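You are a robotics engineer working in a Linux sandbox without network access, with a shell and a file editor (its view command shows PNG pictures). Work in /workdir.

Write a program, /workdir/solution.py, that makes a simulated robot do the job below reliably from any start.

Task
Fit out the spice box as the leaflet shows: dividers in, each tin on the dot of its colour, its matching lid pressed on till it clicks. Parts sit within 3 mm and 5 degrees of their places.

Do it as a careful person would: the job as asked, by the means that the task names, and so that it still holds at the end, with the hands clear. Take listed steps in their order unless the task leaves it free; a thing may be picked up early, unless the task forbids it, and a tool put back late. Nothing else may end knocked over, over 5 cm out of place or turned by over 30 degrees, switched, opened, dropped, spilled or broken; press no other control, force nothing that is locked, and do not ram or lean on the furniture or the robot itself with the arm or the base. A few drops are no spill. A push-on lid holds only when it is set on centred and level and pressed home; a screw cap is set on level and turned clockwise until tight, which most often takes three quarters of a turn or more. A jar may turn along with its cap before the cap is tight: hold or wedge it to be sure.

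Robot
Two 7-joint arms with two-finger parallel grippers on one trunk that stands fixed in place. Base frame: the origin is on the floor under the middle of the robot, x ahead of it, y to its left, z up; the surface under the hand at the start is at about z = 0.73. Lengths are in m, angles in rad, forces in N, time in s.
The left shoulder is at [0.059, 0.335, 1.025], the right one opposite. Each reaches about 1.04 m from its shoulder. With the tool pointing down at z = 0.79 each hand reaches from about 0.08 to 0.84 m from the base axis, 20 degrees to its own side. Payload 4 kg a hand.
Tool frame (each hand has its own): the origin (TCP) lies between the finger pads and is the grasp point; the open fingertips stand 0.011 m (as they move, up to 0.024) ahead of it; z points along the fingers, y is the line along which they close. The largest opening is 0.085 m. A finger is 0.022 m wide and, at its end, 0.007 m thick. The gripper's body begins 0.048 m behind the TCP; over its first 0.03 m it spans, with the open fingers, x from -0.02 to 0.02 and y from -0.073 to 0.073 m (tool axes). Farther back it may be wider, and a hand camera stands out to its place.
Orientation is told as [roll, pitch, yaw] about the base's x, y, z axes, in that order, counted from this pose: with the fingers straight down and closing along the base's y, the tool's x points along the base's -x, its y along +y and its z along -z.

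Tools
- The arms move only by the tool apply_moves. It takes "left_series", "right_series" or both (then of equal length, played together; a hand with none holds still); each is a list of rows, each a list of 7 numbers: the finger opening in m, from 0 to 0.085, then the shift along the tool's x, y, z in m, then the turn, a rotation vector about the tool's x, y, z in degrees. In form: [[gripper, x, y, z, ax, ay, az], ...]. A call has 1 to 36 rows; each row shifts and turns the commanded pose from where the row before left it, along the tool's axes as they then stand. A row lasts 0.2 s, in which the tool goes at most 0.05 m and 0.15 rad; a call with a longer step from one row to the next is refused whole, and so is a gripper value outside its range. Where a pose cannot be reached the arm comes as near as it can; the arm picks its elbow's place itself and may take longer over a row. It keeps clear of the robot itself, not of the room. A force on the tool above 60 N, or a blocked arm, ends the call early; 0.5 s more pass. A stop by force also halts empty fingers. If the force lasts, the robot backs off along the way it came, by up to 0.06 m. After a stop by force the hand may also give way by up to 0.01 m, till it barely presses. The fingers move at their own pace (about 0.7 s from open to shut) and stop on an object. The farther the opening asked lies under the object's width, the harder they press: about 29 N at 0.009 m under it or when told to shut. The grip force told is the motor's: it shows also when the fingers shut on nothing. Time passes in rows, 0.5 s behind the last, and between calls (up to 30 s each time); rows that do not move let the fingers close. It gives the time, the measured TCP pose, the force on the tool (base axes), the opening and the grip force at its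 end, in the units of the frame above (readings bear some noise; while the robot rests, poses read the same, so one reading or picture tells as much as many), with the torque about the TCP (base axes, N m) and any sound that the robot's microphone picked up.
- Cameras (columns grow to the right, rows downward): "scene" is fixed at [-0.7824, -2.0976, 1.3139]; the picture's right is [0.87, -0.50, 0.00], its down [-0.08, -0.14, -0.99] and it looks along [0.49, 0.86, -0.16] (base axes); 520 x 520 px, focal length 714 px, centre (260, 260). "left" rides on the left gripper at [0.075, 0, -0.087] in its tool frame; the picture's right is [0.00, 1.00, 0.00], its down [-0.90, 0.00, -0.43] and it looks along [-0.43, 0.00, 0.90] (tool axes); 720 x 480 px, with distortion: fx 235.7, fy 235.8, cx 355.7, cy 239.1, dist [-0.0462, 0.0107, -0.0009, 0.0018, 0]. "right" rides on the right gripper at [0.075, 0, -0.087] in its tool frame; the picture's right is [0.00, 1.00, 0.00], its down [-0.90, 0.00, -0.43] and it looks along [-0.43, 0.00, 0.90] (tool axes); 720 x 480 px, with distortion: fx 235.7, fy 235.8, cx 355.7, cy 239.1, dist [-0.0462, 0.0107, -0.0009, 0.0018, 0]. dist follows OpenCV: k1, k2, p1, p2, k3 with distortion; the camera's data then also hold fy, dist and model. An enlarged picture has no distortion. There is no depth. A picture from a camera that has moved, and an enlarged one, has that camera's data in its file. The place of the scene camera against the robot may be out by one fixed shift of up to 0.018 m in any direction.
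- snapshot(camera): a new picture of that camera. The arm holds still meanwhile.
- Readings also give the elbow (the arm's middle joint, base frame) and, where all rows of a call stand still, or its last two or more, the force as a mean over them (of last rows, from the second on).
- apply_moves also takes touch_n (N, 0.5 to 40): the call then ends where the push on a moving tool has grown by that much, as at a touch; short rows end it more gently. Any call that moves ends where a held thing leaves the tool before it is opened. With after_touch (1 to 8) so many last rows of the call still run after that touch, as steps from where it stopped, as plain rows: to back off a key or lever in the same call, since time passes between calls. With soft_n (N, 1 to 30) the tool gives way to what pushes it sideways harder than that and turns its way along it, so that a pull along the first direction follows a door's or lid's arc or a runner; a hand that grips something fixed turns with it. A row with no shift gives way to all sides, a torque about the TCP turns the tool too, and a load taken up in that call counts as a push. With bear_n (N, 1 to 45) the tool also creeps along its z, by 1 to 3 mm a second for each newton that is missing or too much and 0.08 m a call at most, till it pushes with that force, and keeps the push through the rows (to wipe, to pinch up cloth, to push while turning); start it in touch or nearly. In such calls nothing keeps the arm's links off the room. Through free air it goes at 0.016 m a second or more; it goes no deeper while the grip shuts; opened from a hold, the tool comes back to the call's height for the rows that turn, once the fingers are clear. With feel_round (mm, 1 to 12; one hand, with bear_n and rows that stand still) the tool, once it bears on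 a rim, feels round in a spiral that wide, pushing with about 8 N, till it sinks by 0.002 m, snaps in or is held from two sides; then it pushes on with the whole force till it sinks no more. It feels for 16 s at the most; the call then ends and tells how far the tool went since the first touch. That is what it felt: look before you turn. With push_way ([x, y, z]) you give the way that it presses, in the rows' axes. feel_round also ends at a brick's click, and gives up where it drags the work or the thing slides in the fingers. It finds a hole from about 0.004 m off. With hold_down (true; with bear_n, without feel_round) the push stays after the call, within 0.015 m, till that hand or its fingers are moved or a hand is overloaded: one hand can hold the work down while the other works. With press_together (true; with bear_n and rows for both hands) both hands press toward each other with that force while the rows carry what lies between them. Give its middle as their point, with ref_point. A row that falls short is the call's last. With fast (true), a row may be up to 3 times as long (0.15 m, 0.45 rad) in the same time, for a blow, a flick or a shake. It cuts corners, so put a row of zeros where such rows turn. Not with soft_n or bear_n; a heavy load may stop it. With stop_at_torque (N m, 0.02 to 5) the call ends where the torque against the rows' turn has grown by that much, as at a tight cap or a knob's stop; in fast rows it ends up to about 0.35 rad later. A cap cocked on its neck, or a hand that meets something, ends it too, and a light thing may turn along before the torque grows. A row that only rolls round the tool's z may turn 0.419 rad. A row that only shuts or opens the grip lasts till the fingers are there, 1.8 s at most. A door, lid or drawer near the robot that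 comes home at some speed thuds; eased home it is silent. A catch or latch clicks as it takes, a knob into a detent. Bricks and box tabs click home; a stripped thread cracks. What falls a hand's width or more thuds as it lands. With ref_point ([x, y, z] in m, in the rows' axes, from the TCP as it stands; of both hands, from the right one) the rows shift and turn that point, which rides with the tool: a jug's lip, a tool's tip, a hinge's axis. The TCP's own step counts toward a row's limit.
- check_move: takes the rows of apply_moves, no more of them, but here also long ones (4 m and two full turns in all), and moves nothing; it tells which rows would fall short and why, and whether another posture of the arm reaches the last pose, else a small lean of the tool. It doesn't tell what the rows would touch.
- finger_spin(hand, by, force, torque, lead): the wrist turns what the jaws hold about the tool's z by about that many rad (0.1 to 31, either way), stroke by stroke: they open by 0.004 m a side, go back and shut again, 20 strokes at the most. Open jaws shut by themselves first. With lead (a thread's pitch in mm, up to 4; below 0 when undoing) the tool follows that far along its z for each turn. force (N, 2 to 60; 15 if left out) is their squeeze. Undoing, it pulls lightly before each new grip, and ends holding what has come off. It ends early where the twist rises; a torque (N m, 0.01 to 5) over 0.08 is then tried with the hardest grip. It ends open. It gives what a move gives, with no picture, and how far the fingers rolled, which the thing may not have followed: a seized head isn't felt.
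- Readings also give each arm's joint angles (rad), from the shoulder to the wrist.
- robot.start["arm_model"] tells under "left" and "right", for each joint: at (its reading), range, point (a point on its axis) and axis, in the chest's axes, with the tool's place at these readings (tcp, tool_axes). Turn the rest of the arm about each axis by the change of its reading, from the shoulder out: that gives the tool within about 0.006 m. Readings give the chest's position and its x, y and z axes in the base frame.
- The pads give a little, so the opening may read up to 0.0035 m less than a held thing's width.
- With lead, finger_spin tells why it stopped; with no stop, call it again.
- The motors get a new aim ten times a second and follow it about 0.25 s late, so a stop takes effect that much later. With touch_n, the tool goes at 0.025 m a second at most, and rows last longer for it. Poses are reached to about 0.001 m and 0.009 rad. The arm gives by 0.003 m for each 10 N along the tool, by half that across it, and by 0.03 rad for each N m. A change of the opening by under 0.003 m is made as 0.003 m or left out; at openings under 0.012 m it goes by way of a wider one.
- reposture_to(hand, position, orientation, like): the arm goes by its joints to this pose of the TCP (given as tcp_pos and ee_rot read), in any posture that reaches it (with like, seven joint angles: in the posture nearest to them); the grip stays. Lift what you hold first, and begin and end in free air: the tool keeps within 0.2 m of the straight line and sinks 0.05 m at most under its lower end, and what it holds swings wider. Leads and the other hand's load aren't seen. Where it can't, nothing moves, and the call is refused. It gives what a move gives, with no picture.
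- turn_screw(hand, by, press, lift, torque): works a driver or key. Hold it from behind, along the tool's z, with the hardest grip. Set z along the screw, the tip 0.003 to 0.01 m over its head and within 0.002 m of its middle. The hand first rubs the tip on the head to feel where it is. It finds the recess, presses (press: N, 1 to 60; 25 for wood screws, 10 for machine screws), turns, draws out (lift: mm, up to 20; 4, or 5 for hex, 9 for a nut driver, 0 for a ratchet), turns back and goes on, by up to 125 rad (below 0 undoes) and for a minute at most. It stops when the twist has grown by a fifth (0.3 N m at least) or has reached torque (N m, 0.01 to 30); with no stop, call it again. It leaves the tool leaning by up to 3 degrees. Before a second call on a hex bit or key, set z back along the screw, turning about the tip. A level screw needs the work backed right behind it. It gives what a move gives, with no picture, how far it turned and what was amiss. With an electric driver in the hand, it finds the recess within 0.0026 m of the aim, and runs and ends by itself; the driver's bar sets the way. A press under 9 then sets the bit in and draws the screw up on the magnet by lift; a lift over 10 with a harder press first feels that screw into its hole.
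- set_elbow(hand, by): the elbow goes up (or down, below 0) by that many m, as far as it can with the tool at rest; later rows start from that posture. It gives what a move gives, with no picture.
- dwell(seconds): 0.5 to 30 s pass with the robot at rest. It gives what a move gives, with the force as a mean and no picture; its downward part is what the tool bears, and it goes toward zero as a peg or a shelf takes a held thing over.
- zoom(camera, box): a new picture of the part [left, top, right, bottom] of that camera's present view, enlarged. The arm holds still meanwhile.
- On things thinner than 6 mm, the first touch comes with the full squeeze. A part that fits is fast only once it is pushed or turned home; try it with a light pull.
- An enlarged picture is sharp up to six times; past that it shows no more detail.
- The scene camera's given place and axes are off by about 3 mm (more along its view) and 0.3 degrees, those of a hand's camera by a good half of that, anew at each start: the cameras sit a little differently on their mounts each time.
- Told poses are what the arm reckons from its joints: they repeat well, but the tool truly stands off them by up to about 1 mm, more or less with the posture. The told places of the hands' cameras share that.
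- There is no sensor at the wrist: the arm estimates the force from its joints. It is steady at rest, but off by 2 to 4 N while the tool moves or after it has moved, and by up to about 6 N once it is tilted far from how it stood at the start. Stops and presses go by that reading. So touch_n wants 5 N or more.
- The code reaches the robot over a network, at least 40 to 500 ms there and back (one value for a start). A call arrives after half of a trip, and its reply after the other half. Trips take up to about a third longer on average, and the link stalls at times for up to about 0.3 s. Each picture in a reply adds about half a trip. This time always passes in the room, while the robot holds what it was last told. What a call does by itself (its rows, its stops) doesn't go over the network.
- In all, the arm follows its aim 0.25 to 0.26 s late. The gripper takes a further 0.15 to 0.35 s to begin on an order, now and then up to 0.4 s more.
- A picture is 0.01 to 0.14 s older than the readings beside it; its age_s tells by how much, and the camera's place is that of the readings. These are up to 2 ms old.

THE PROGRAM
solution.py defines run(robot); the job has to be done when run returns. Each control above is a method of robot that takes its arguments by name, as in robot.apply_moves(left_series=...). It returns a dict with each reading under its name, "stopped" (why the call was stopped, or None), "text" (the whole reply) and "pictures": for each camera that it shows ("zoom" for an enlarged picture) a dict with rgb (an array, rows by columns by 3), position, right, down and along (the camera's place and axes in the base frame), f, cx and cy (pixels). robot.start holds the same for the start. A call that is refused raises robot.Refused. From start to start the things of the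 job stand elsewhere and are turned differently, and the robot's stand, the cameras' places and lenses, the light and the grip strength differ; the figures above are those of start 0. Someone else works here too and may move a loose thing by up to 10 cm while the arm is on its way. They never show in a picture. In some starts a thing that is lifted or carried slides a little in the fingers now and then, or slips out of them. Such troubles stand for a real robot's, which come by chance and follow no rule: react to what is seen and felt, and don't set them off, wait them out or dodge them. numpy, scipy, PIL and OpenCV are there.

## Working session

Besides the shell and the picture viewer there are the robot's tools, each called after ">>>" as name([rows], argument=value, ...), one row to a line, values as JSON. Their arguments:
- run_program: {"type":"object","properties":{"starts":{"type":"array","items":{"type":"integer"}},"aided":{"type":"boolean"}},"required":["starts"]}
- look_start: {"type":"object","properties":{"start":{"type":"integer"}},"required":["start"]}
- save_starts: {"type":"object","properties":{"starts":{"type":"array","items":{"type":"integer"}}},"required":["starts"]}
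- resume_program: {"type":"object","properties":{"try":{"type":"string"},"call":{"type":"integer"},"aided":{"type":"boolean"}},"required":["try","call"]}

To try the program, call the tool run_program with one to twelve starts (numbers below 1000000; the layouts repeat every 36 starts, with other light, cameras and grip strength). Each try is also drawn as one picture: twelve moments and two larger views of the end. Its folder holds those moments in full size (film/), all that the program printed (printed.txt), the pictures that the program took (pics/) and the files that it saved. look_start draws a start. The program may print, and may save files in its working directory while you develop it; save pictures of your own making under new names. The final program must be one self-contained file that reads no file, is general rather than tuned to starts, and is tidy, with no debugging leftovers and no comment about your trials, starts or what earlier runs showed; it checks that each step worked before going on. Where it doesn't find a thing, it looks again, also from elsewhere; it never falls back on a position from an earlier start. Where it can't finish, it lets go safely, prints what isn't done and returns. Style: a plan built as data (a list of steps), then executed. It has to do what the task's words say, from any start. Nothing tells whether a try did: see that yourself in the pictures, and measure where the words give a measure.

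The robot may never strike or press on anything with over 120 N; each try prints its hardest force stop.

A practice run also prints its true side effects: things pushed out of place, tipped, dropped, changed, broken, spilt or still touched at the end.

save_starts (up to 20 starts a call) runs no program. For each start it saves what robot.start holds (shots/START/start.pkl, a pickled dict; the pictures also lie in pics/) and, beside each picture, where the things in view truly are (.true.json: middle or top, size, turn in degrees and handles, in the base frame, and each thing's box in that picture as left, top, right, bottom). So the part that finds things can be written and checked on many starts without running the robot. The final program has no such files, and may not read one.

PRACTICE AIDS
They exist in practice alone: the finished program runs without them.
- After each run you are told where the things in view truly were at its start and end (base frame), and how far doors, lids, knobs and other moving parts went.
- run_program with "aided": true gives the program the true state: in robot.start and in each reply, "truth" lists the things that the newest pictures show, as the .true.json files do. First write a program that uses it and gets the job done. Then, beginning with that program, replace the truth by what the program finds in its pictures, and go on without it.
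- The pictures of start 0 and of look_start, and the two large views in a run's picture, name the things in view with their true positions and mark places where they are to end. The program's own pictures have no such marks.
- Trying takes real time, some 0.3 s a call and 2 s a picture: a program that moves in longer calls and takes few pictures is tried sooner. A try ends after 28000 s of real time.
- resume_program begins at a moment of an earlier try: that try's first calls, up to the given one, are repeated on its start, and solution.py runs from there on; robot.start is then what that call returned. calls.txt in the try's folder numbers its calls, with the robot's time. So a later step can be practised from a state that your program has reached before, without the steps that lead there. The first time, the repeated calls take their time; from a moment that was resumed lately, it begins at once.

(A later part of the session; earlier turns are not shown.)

View /workdir/view/a.png

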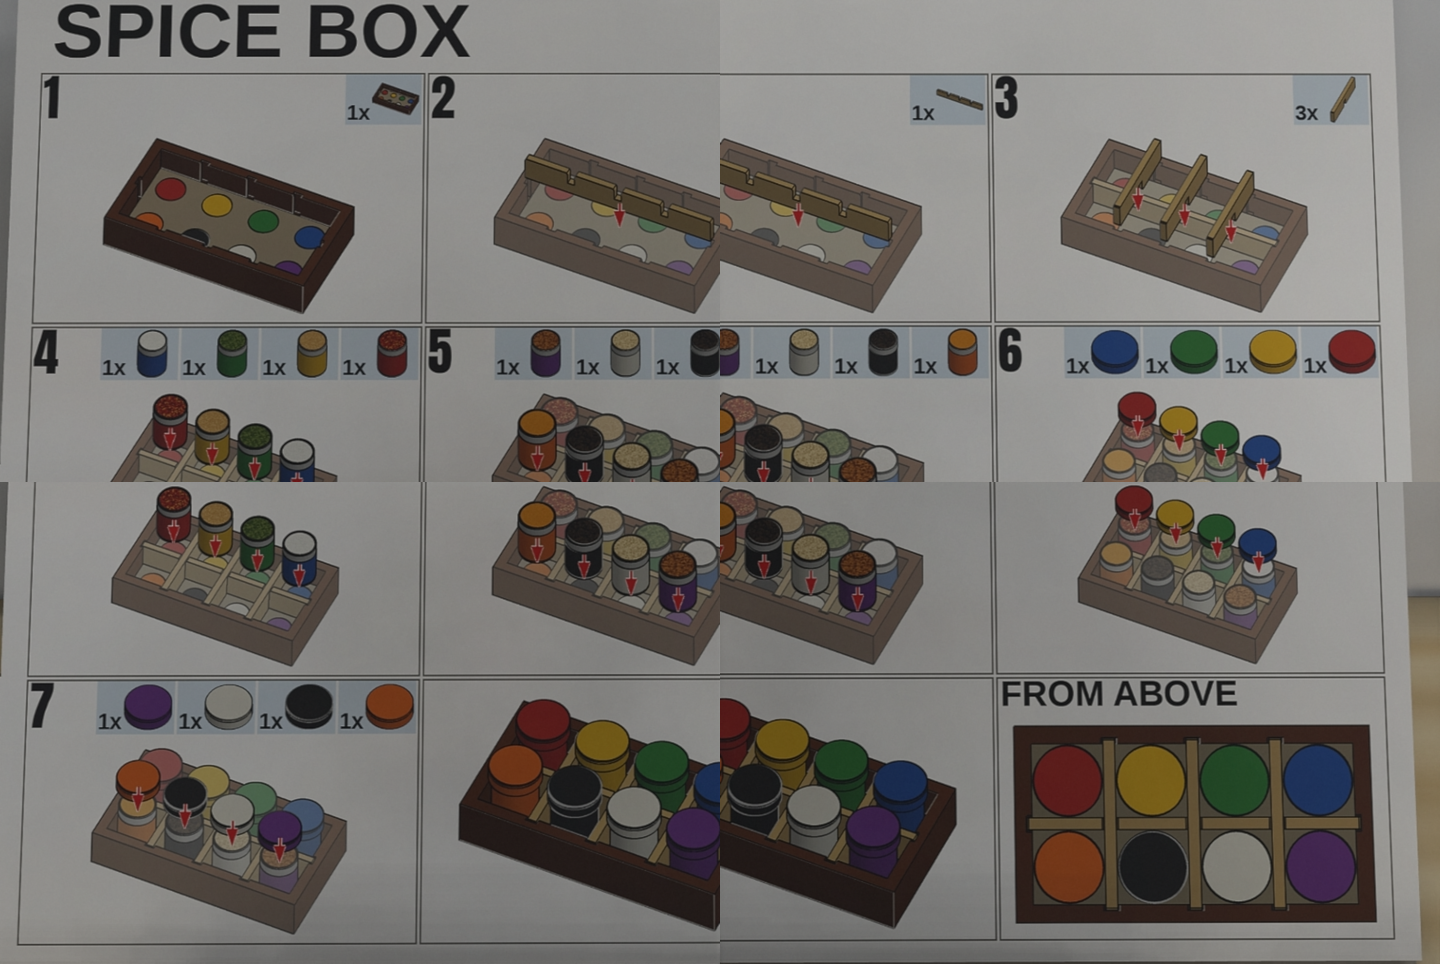

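View /workdir/view/b.png

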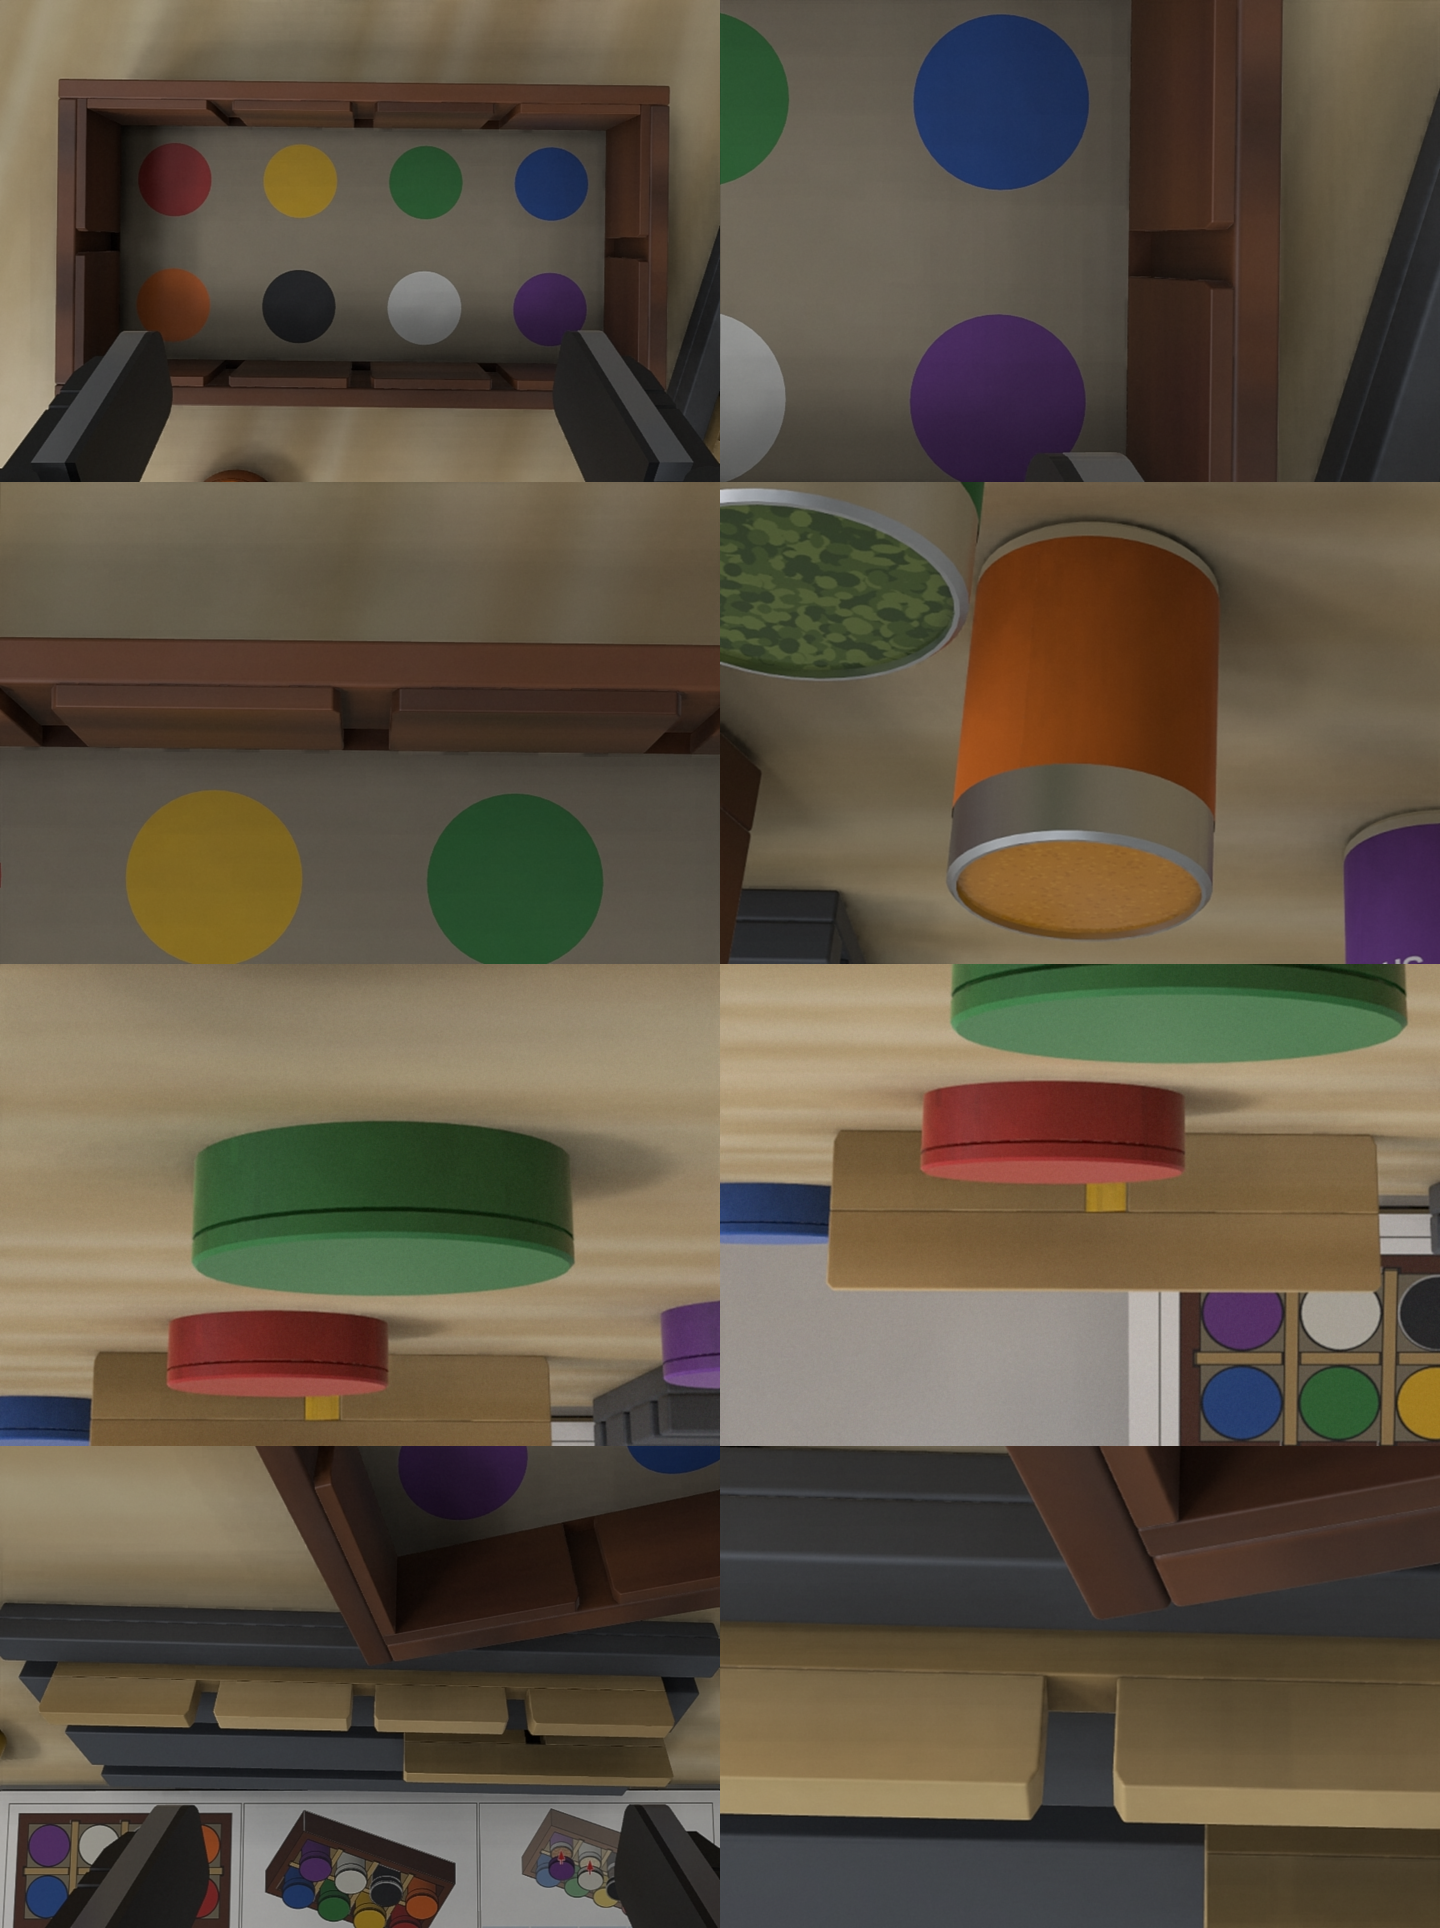

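```bash
cd /workdir; cat > lib1.py <<'E'
import math, pickle, time
import numpy as np, cv2
from scipy.spatial.transform import Rotation as Rot
R0=np.diag([-1.,1,-1])
CAM=np.array([0.075,0,-0.087])
def pose_R(rpy): return Rot.from_euler('xyz',rpy).as_matrix()@R0
def wrap(a): return (a+np.pi)%(2*np.pi)-np.pi
class Arm:
    def __init__(s,robot,side):
        s.r=robot; s.side=side; s.e=np.zeros(3); s.read(robot.start); s.g=min(0.085,s.width)
        if 'joint' in str(list(robot.start)):
            az=math.atan2(s.p[1]-(0.33 if side=='left' else -0.33),s.p[0]-0.06)
            want=az-s.q[6]-np.pi if side=='left' else az+s.q[6]-np.pi
            s.e[2]=want+wrap(s.e[2]-want)
    def read(s,d):
        s.d=d; k=s.side
        s.p=np.array(d[k+'_tcp_pos']); e=np.array(d[k+'_ee_rot']); s.R=pose_R(e); e[2]=s.e[2]+wrap(e[2]-s.e[2]); s.e=e
        s.width=d[k+'_gripper_width']; s.F=np.array(d[k+'_wrist_force']); s.q=np.array(d[k+'_joint angles'])
    def rows(s,p,e,g,step=0.045,astep=0.14):
        p=np.array(p,float)
        n=max(1,int(math.ceil(max(np.linalg.norm(p-s.p)/step,np.abs(e-s.e).sum()/astep))))
        out=[];Rc=s.R
        for i in range(n):
            Rn=pose_R(s.e+(e-s.e)*(i+1)/n)
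            out.append([g,*(Rc.T@((p-s.p)/n)),*np.degrees(Rot.from_matrix(Rc.T@Rn).as_rotvec())]);Rc=Rn
        return [[float(x) for x in r] for r in out]
    def go(s,p,yaw=None,pitch=0,roll=0,g=None,step=0.045,wait=0,**kw):
        e=s.e.copy() if yaw is None else np.radians([roll,pitch,yaw])
        if g is not None: s.g=g
        rows=s.rows(p,e,s.g,step)+[[s.g,0,0,0,0,0,0]]*wait
        e0=s.e.copy()
        for i in range(0,len(rows),36):
            d=s.r.apply_moves(**{s.side+'_series':rows[i:i+36]},**kw); s.e=e0+(e-e0)*min(1,(i+36)/len(rows)); s.read(d)
            if d['stopped']: break
        s.err=(np.round((s.p-p)*1000,1),np.round(np.degrees(s.e-e),2))
        return d
    def still(s,n=2,g=None):
        if g is not None: s.g=g
        d=s.r.apply_moves(**{s.side+'_series':[[s.g,0,0,0,0,0,0]]*n}); s.read(d); return d
    def show(s,tag=''):
        print(tag,'p',s.p,'e',np.round(np.degrees(s.e),2),'w',s.width,'F',s.F,'q',s.q,'stop',s.d['stopped'],'t',s.d['clock'])
def extra(d):
    ks=[k for k in d if not k.startswith(('left_','right_','chest')) and k not in('text','stopped','clock','pictures','truth') and 'joints allow' not in k]
    return {k:d[k] for k in ks},[l for l in d['text'].split('\n') if not l.startswith(('left_','right_','chest','clock')) and 'joints allow' not in l]
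def save(name,pic):
    cv2.imwrite(name+'.png',pic['rgb'][...,::-1])
    pickle.dump(pic,open(name+'.pkl','wb'))
def proj_raw(cam,P):
    P=np.atleast_2d(P)-cam['position']; z=P@cam['along']; x=P@cam['right']/z; y=P@cam['down']/z
    if 'dist' in cam:
        k1,k2,p1,p2,k3=cam['dist']; r2=x*x+y*y; k=1+k1*r2+k2*r2*r2+k3*r2**3
        x,y=x*k+2*p1*x*y+p2*(r2+2*x*x),y*k+p1*(r2+2*y*y)+2*p2*x*y
    return np.c_[cam['cx']+cam['f']*x,cam['cy']+cam.get('fy',cam['f'])*y]
def snap(a,name,box=None):
    if box is None: d=a.r.snapshot(camera=a.side); pic=d['pictures'][a.side]
    else: d=a.r.zoom(camera=a.side,box=box); pic=d['pictures']['zoom']
    pic=dict(pic); pic['tcp']=a.p.copy(); pic['R']=a.R.copy(); pic['truth']=d.get('truth'); pic['width']=a.width; save(name,pic); return d
E
cat lib1.py > solution.py; cat >> solution.py <<'E'
def run(robot):
    L=Arm(robot,'left'); R=Arm(robot,'right')
    L.show(); R.show()
    t=time.time()
    R.go([0.30,-0.35,1.05]); R.show()
    for p,y,pt in [([0.45,0.5,1.0],-150,0),([0.5,0.3,0.87],-180,0),([0.7,0.33,0.87],-90,0),([0.7,0.33,0.87],-270,0),([0.5,-0.1,0.87],-225,0),([0.72,-0.08,0.87],-210,25),([0.3,0.3,0.87],-180,0),([0.85,0.63,0.87],-160,30),([0.4,0.8,0.87],-120,0),([0.55,0.33,0.87],-135,0)]:
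        L.go(p,y,pt); print('go',p,y,pt,L.err,L.q,L.d['left_elbow'],L.F,round(time.time()-t,1),L.d['clock'],extra(L.d))
        for k in range(2):
            L.still(2); print('   still',np.round((L.p-p)*1000,1),np.round(np.degrees(L.e)-[0,pt,y],2),L.F)
        L.go(p,y,pt,wait=2); print('   again',L.err)
        L.go(p,y,pt,wait=2); print('   again',L.err)
    d=robot.check_move(left_series=[[0.085,0.4,0,0,0,0,0],[0.085,0,0.3,0,0,0,0]]); print(d)
    d=robot.check_move(left_series=[[0.085,0.1,0,0,0,0,0]]); print(d)
    d=robot.snapshot(camera='left'); print(d.keys())
E
```

```text
(no output)
```

>>> run_program(starts=[0], aided=true)

```text
start 0: the program ran to its end; ended at 82 s after 54 calls; force stops 0; side effects: none; picture: runs/006_start0/film.png
truly, at the start (base frame, m): spice box middle [0.491, 0.35, 0.754], turned 15.0 degrees; long divider middle [0.672, 0.312, 0.754], turned -92.0 degrees; short divider middle [0.715, 0.384, 0.754], turned -92.0 degrees; short divider middle [0.741, 0.59, 0.746], turned -82.0 degrees; short divider middle [0.632, 0.088, 0.746], turned 86.0 degrees; red tin middle [0.568, 0.73, 0.759], turned -144.0 degrees; yellow tin middle [0.466, 0.74, 0.759], turned 131.0 degrees; green tin middle [0.439, 0.493, 0.759], turned -11.0 degrees; blue tin middle [0.665, 0.673, 0.759], turned -39.0 degrees; orange tin middle [0.527, 0.519, 0.759], turned 113.0 degrees; black tin middle [0.313, 0.555, 0.759], turned 39.0 degrees; white tin middle [0.403, 0.588, 0.759], turned 141.0 degrees; purple tin middle [0.636, 0.587, 0.759], turned -28.0 degrees; red lid middle [0.57, 0.08, 0.737], turned -173.0 degrees; yellow lid middle [0.736, 0.101, 0.737], turned -101.0 degrees; green lid middle [0.402, 0.101, 0.737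], turned 14.0 degrees
truly, at the end (base frame, m): spice box middle [0.491, 0.35, 0.754], turned 15.0 degrees; long divider middle [0.672, 0.312, 0.754], turned -92.0 degrees; short divider middle [0.715, 0.384, 0.754], turned -92.0 degrees; short divider middle [0.741, 0.59, 0.746], turned -82.0 degrees; short divider middle [0.632, 0.088, 0.746], turned 86.0 degrees; red tin middle [0.568, 0.73, 0.759], turned -144.0 degrees; yellow tin middle [0.466, 0.74, 0.759], turned 131.0 degrees; green tin middle [0.439, 0.493, 0.759], turned -11.0 degrees; blue tin middle [0.665, 0.673, 0.759], turned -39.0 degrees; orange tin middle [0.527, 0.519, 0.759], turned 113.0 degrees; black tin middle [0.313, 0.555, 0.759], turned 39.0 degrees; white tin middle [0.403, 0.588, 0.759], turned 141.0 degrees; purple tin middle [0.636, 0.587, 0.759], turned -28.0 degrees; red lid middle [0.57, 0.08, 0.737], turned -173.0 degrees; yellow lid middle [0.736, 0.101, 0.737], turned -101.0 degrees; green lid middle [0.402, 0.101, 0.737], turned 14.0 degrees
aw': 14.0, 'tilt': 0, 'foot_top_z': [0.73, 0.743]}], 'pictures': {}}
{'stopped': None, 'text': 'every row is in reach', 'every row is in reach': '', 'truth': [{'name': 'spice box', 'centre': [0.491, 0.35, 0.754], 'size': [0.248, 0.132, 0.048], 'yaw': 15.0, 'tilt': 0, 'foot_top_z': [0.73, 0.778]}, {'name': 'long divider', 'centre': [0.672, 0.312, 0.754], 'size': [0.231, 0.008, 0.032], 'yaw': -92.0, 'tilt': 0, 'foot_top_z': [0.738, 0.77]}, {'name': 'short divider', 'centre': [0.715, 0.384, 0.754], 'size': [0.115, 0.008, 0.032], 'yaw': -92.0, 'tilt': 0, 'foot_top_z': [0.738, 0.77]}, {'name': 'short divider', 'centre': [0.741, 0.59, 0.746], 'size': [0.115, 0.008, 0.032], 'yaw': -82.0, 'tilt': 0, 'foot_top_z': [0.73, 0.762]}, {'name': 'short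 divider', 'centre': [0.632, 0.088, 0.746], 'size': [0.115, 0.008, 0.032], 'yaw': 86.0, 'tilt': 0, 'foot_top_z': [0.73, 0.762]}, {'name': 'red tin', 'centre': [0.568, 0.73, 0.759], 'size': [0.042, 0.042, 0.058], 'yaw': -144.0, 'tilt': 0, 'foot_top_z': [0.73, 0.788]}, {'name': 'yellow tin', 'centre': [0.466, 0.74, 0.759], 'size': [0.042, 0.042, 0.058], 'yaw': 131.0, 'tilt': 0, 'foot_top_z': [0.73, 0.788]}, {'name': 'green tin', 'centre': [0.439, 0.493, 0.759], 'size': [0.042, 0.042, 0.058], 'yaw': -11.0, 'tilt': 0, 'foot_top_z': [0.73, 0.788]}, {'name': 'blue tin', 'centre': [0.665, 0.673, 0.759], 'size': [0.042, 0.042, 0.058], 'yaw': -39.0, 'tilt': 0, 'foot_top_z': [0.73, 0.788]}, {'name': 'orange tin', 'centre': [0.527, 0.519, 0.759], 'size': [0.042, 0.042, 0.058], 'yaw': 113.0, 'tilt': 0, 'foot_top_z': [0.73, 0.788]}, {'name': 'black tin', 'centre': [0.313, 0.555, 0.759], 'size': [0.042, 0.042, 0.058], 'yaw': 39.0, 'tilt': 0, 'foot_top_z': [0.73, 0.788]}, {'name': 'white tin', 'centre': [0.403, 0.588, 0.759], 'size': [0.042, 0.042, 0.058], 'yaw': 141.0, 'tilt': 0, 'foot_top_z': [0.73, 0.788]}, {'name': 'purple tin', 'centre': [0.636, 0.587, 0.759], 'size': [0.042, 0.042, 0.058], 'yaw': -28.0, 'tilt': 0, 'foot_top_z': [0.73, 0.788]}, {'name': 'red lid', 'centre': [0.57, 0.08, 0.737], 'size': [0.048, 0.048, 0.014], 'yaw': -173.0, 'tilt': 0, 'foot_top_z': [0.73, 0.743]}, {'name': 'yellow lid', 'centre': [0.736, 0.101, 0.737], 'size': [0.048, 0.048, 0.014], 'yaw': -101.0, 'tilt': 0, 'foot_top_z': [0.73, 0.743]}, {'name': 'green lid', 'centre': [0.402, 0.101, 0.737], 'size': [0.048, 0.048, 0.014], 'yaw': 14.0, 'tilt': 0, 'foot_top_z': [0.73, 0.743]}], 'pictures': {}}
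dict_keys(['stopped', 'text', 'taken', 'truth', 'pictures'])
```

```bash
cd /workdir; cut -c1-330 runs/006_start0/printed.txt | sed 's/({.*//' | head -56
```

```text
 p [0.4307 0.5321 1.0658] e [0.   0.   0.11] w 0.0852 F [0. 0. 0.] q [-0.155  0.279  0.469  1.489 -0.127  1.403 -2.512] stop None t 0.0
 p [0.3712 0.062  1.0044] e [0.11 0.   0.  ] w 0.0852 F [0. 0. 0.] q [ 0.906  0.487  0.016  1.351 -0.009  1.302  2.251] stop None t 0.0
 p [ 0.2999 -0.3506  1.0493] e [0.23 0.   0.  ] w 0.0852 F [0.9 0.7 1.5] q [ 0.62  -0.204  0.579  2.     0.11   1.314  3.063] stop None t 2.8
go [0.45, 0.5, 1.0] -150 0 (array([-0.1,  0.5, -0.8]), array([-0.11, -0.17, -0.4 ])) [-0.412  0.325  0.003  1.621  0.     1.201 -0.103] [0.181, 0.388, 1.424] [0.4 1.6 2. ] 1.9 7.3 
   still [ 0.1  0.3 -0.5] [-0.11 -0.17 -0.17] [0.4 1.5 2.1]
   still [ 0.1  0.4 -0.6] [-0.11 -0.17 -0.17] [0.4 1.7 2.1]
   again (array([ 0. , -1.4,  0.3]), array([0.4 , 0.11, 0.29]))
   again (array([ 0.6,  0.9, -0.7]), array([-0.29,  0.23, -0.23]))
go [0.5, 0.3, 0.87] -180 0 (array([-0.7, -1. ,  0.6]), array([0.  , 0.  , 0.09])) [-0.044  0.525 -0.161  1.785  0.108  0.84  -0.169] [0.2698, 0.344, 1.3891] [-1.   1.1  2.7] 3.7 14.0 
   still [-0.7 -0.5  1. ] [0.06 0.   0.09] [-1.   0.8  2.8]
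   still [-0.8 -0.5  0.9] [0.06 0.   0.09] [-1.   1.   2.6]
   again (array([-0.4,  0.2,  0.1]), array([0.06, 0.  , 0.09]))
   again (array([ 0.5, -0.1, -0.3]), array([0.06, 0.  , 0.09]))
go [0.7, 0.33, 0.87] -90 0 (array([ 0.4, -0.7, -1.1]), array([-0.11,  0.  , -0.18])) [ 0.094  0.946  0.243  0.935 -0.204  1.283 -1.459] [0.4009, 0.3031, 1.2701] [ 0.2 -1.   0.7] 5.9 21.8 
   still [ 0.3 -0.7 -1.1] [-0.11  0.   -0.18] [ 0.2 -1.3  2.1]
   still [ 0.3 -0.7 -0.9] [-0.11  0.   -0.3 ] [ 0.1 -1.4  2. ]
   again (array([-0.4,  0. ,  0.4]), array([-0.11,  0.  ,  0.22]))
   again (array([-0.4,  0. ,  0.5]), array([-0.11,  0.  , -0.3 ]))
go [0.7, 0.33, 0.87] -270 0 (array([0.1, 0. , 0.1]), array([-0.52, -0.17, -0.1 ])) [-0.157  0.972 -0.41   0.937  0.356  1.283  1.388] [0.401, 0.3899, 1.264] [-0.6  2.3  2.1] 8.6 31.7 
   still [ 0.  -0.1  0. ] [-0.52 -0.23  0.13] [-0.1  2.3  1.2]
   still [ 0.  -0.1 -0.1] [-0.52 -0.23  0.13] [0.  2.4 1.1]
   again (array([ 0.1, -0.1, -0.1]), array([0.17, 0.  , 0.07]))
   again (array([ 0.1, -0.1,  0. ]), array([0.17, 0.  , 0.07]))
go [0.5, -0.1, 0.87] -225 0 (array([0.1, 0.4, 0.5]), array([-0.11, -0.06,  0.1 ])) [ 0.67   0.89  -0.229  1.063  0.19   1.21  -0.103] [0.319, 0.132, 1.291] [-0.2  1.4  0.7] 10.7 39.2 
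   still [-0.9  0.6  0.6] [ 0.06  0.   -0.13] [1.  1.7 0.9]
   still [-0.9  0.6  0.5] [ 0.06  0.   -0.13] [0.9 1.7 0.9]
   again (array([ 0.5, -0.2, -0.3]), array([ 0.06,  0.  , -0.13]))
   again (array([0.1, 0. , 0.2]), array([ 0.06,  0.  , -0.13]))
go [0.72, -0.08, 0.87] -210 25 (array([0.7, 1.4, 1.4]), array([-0.29, -0.02,  0.11])) [ 0.506  0.991 -0.141  0.929  0.194  0.798 -0.143] [0.37, 0.1638, 1.256] [-1.7  0.8  0.9] 12.6 45.7 
   still [0.2 1.4 1.4] [-0.4   0.1   0.11] [0.1 1.4 2.1]
   still [0.2 1.5 1.3] [-0.4   0.1   0.11] [0.1 1.5 2.1]
   again (array([-1. , -0.7, -0.9]), array([0.23, 0.1 , 0.29]))
   again (array([0.4, 0.1, 0.1]), array([ 0.17,  0.1 , -0.17]))
go [0.3, 0.3, 0.87] -180 0 (array([-0.5, -0.5,  2.1]), array([0.11, 0.11, 0.03])) [ 9.900e-02  1.500e-01 -2.100e-02  2.389e+00  2.000e-03  6.000e-01
 -1.220e-01] [0.123, 0.3291, 1.4411] [0.4 1.3 2.1] 14.9 53.7 
   still [ 0.3 -0.9  1.9] [-0.11 -0.11 -0.09] [0.7 1.2 2.8]
   still [ 0.3 -0.9  1.9] [-0.11 -0.11 -0.09] [0.7 1.3 2.7]
   again (array([-0.2,  0.4, -0.1]), array([-0.11, -0.11, -0.09]))
   again (array([ 0. ,  0.2, -0.1]), array([0.11, 0.11, 0.21]))
go [0.85, 0.63, 0.87] -160 30 (array([-0.8,  1. ,  0.5]), array([ 0.11, -0.09,  0.14])) [-0.337  1.138  0.12   0.632 -0.152  0.855  0.079] [0.4191, 0.4619, 1.2011] [0.3 0.4 1.9] 17.4 62.0 
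   still [-1.1  0.6  0.8] [0.   0.08 0.03] [-0.1  0.8  1.2]
   still [-1.1  0.6  0.7] [0.   0.08 0.03] [-0.1  0.8  1.1]
   again (array([ 0.5,  0. , -0.2]), array([0.  , 0.08, 0.03]))
   again (array([0.5, 0. , 0. ]), array([0.  , 0.08, 0.03]))
go [0.4, 0.8, 0.87] -120 0 (array([0. , 1. , 2.2]), array([ 0.11, -0.11,  0.08])) [-0.817  0.796  0.26   1.244 -0.208  1.127  0.042] [0.2631, 0.5539, 1.318] [ 0.4 -2.1  0.2] 19.6 69.5 
   still [0.1 0.4 1.7] [-0.11 -0.23  0.02] [-0.9  0.6  2.8]
   still [0.1 0.4 1.8] [-0.11 -0.23  0.02] [-0.9  0.5  2.7]
   again (array([ 0.1,  0.7, -0.4]), array([-0.11, -0.23,  0.02]))
   again (array([-0.5, -0.5, -0.3]), array([-0.11,  0.29,  0.02]))
go [0.55, 0.33, 0.87] -135 0 (array([-1.4, -0.8,  1. ]), array([ 0.  ,  0.11, -0.1 ])) [ 0.12   0.604  0.187  1.627 -0.131  0.922 -0.668] [0.299, 0.3071, 1.3709] [-0.2  0.7  1.5] 21.7 77.0 
   still [-1.5 -0.2  1.3] [ 0.29  0.11 -0.22] [-0.4  0.8  1.7]
   still [-1.5 -0.2  1.2] [ 0.17  0.11 -0.22] [-0.4  0.8  1.6]
   again (array([0.6, 0.2, 0.5]), array([ 0.17,  0.  , -0.1 ]))
   again (array([ 0. , -0.9, -0.4]), array([-0.23, -0.11,  0.3 ]))
{'stopped': None, 'text': 'left hand would fall short: row 1, 2 (row 1: joint 4 at its end (1 is at the shoulder); short by 0.115 m and 0.0 rad; no clear posture reaches the last pose from here)', 'left hand would fall short': 'row 1, 2 (row 1: joint 4 at its end (1 is at the shoulder); short by 0.115 m and 0.0 rad; no clear pos
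{'stopped': None, 'text': 'every row is in reach', 'every row is in reach': '', 'truth': [{'name': 'spice box', 'centre': [0.491, 0.35, 0.754], 'size': [0.248, 0.132, 0.048], 'yaw': 15.0, 'tilt': 0, 'foot_top_z': [0.73, 0.778]}, {'name': 'long divider', 'centre': [0.672, 0.312, 0.754], 'size': [0.231, 0.008, 0.032], 'yaw': -92.0
```

```bash
cd /workdir; cat lib1.py > solution.py; cat >> solution.py <<'E'
def run(robot):
    L=Arm(robot,'left'); R=Arm(robot,'right')
    R.go([0.30,-0.42,1.08],-70)
    ys=[0.70,0.46,0.22,-0.02]
    k=0; pics=[]
    for i,(x,z,pt) in enumerate([(0.365,0.945,0),(0.545,0.945,0),(0.65,0.925,25)]):
        for y in (ys if i%2==0 else ys[::-1]):
            L.go([x,y,z],-180,pt,wait=1)
            d=robot.snapshot(camera='left'); pic=dict(d['pictures']['left']); pic['truth']=d['truth']; pic['tcp']=L.p.copy(); pic['R']=L.R.copy(); pics.append(pic)
            if np.abs(L.err[0]).max()>5: print('short',x,y,L.err)
    pickle.dump(pics,open('survey.pkl','wb'))
E
```

```text
(no output)
```

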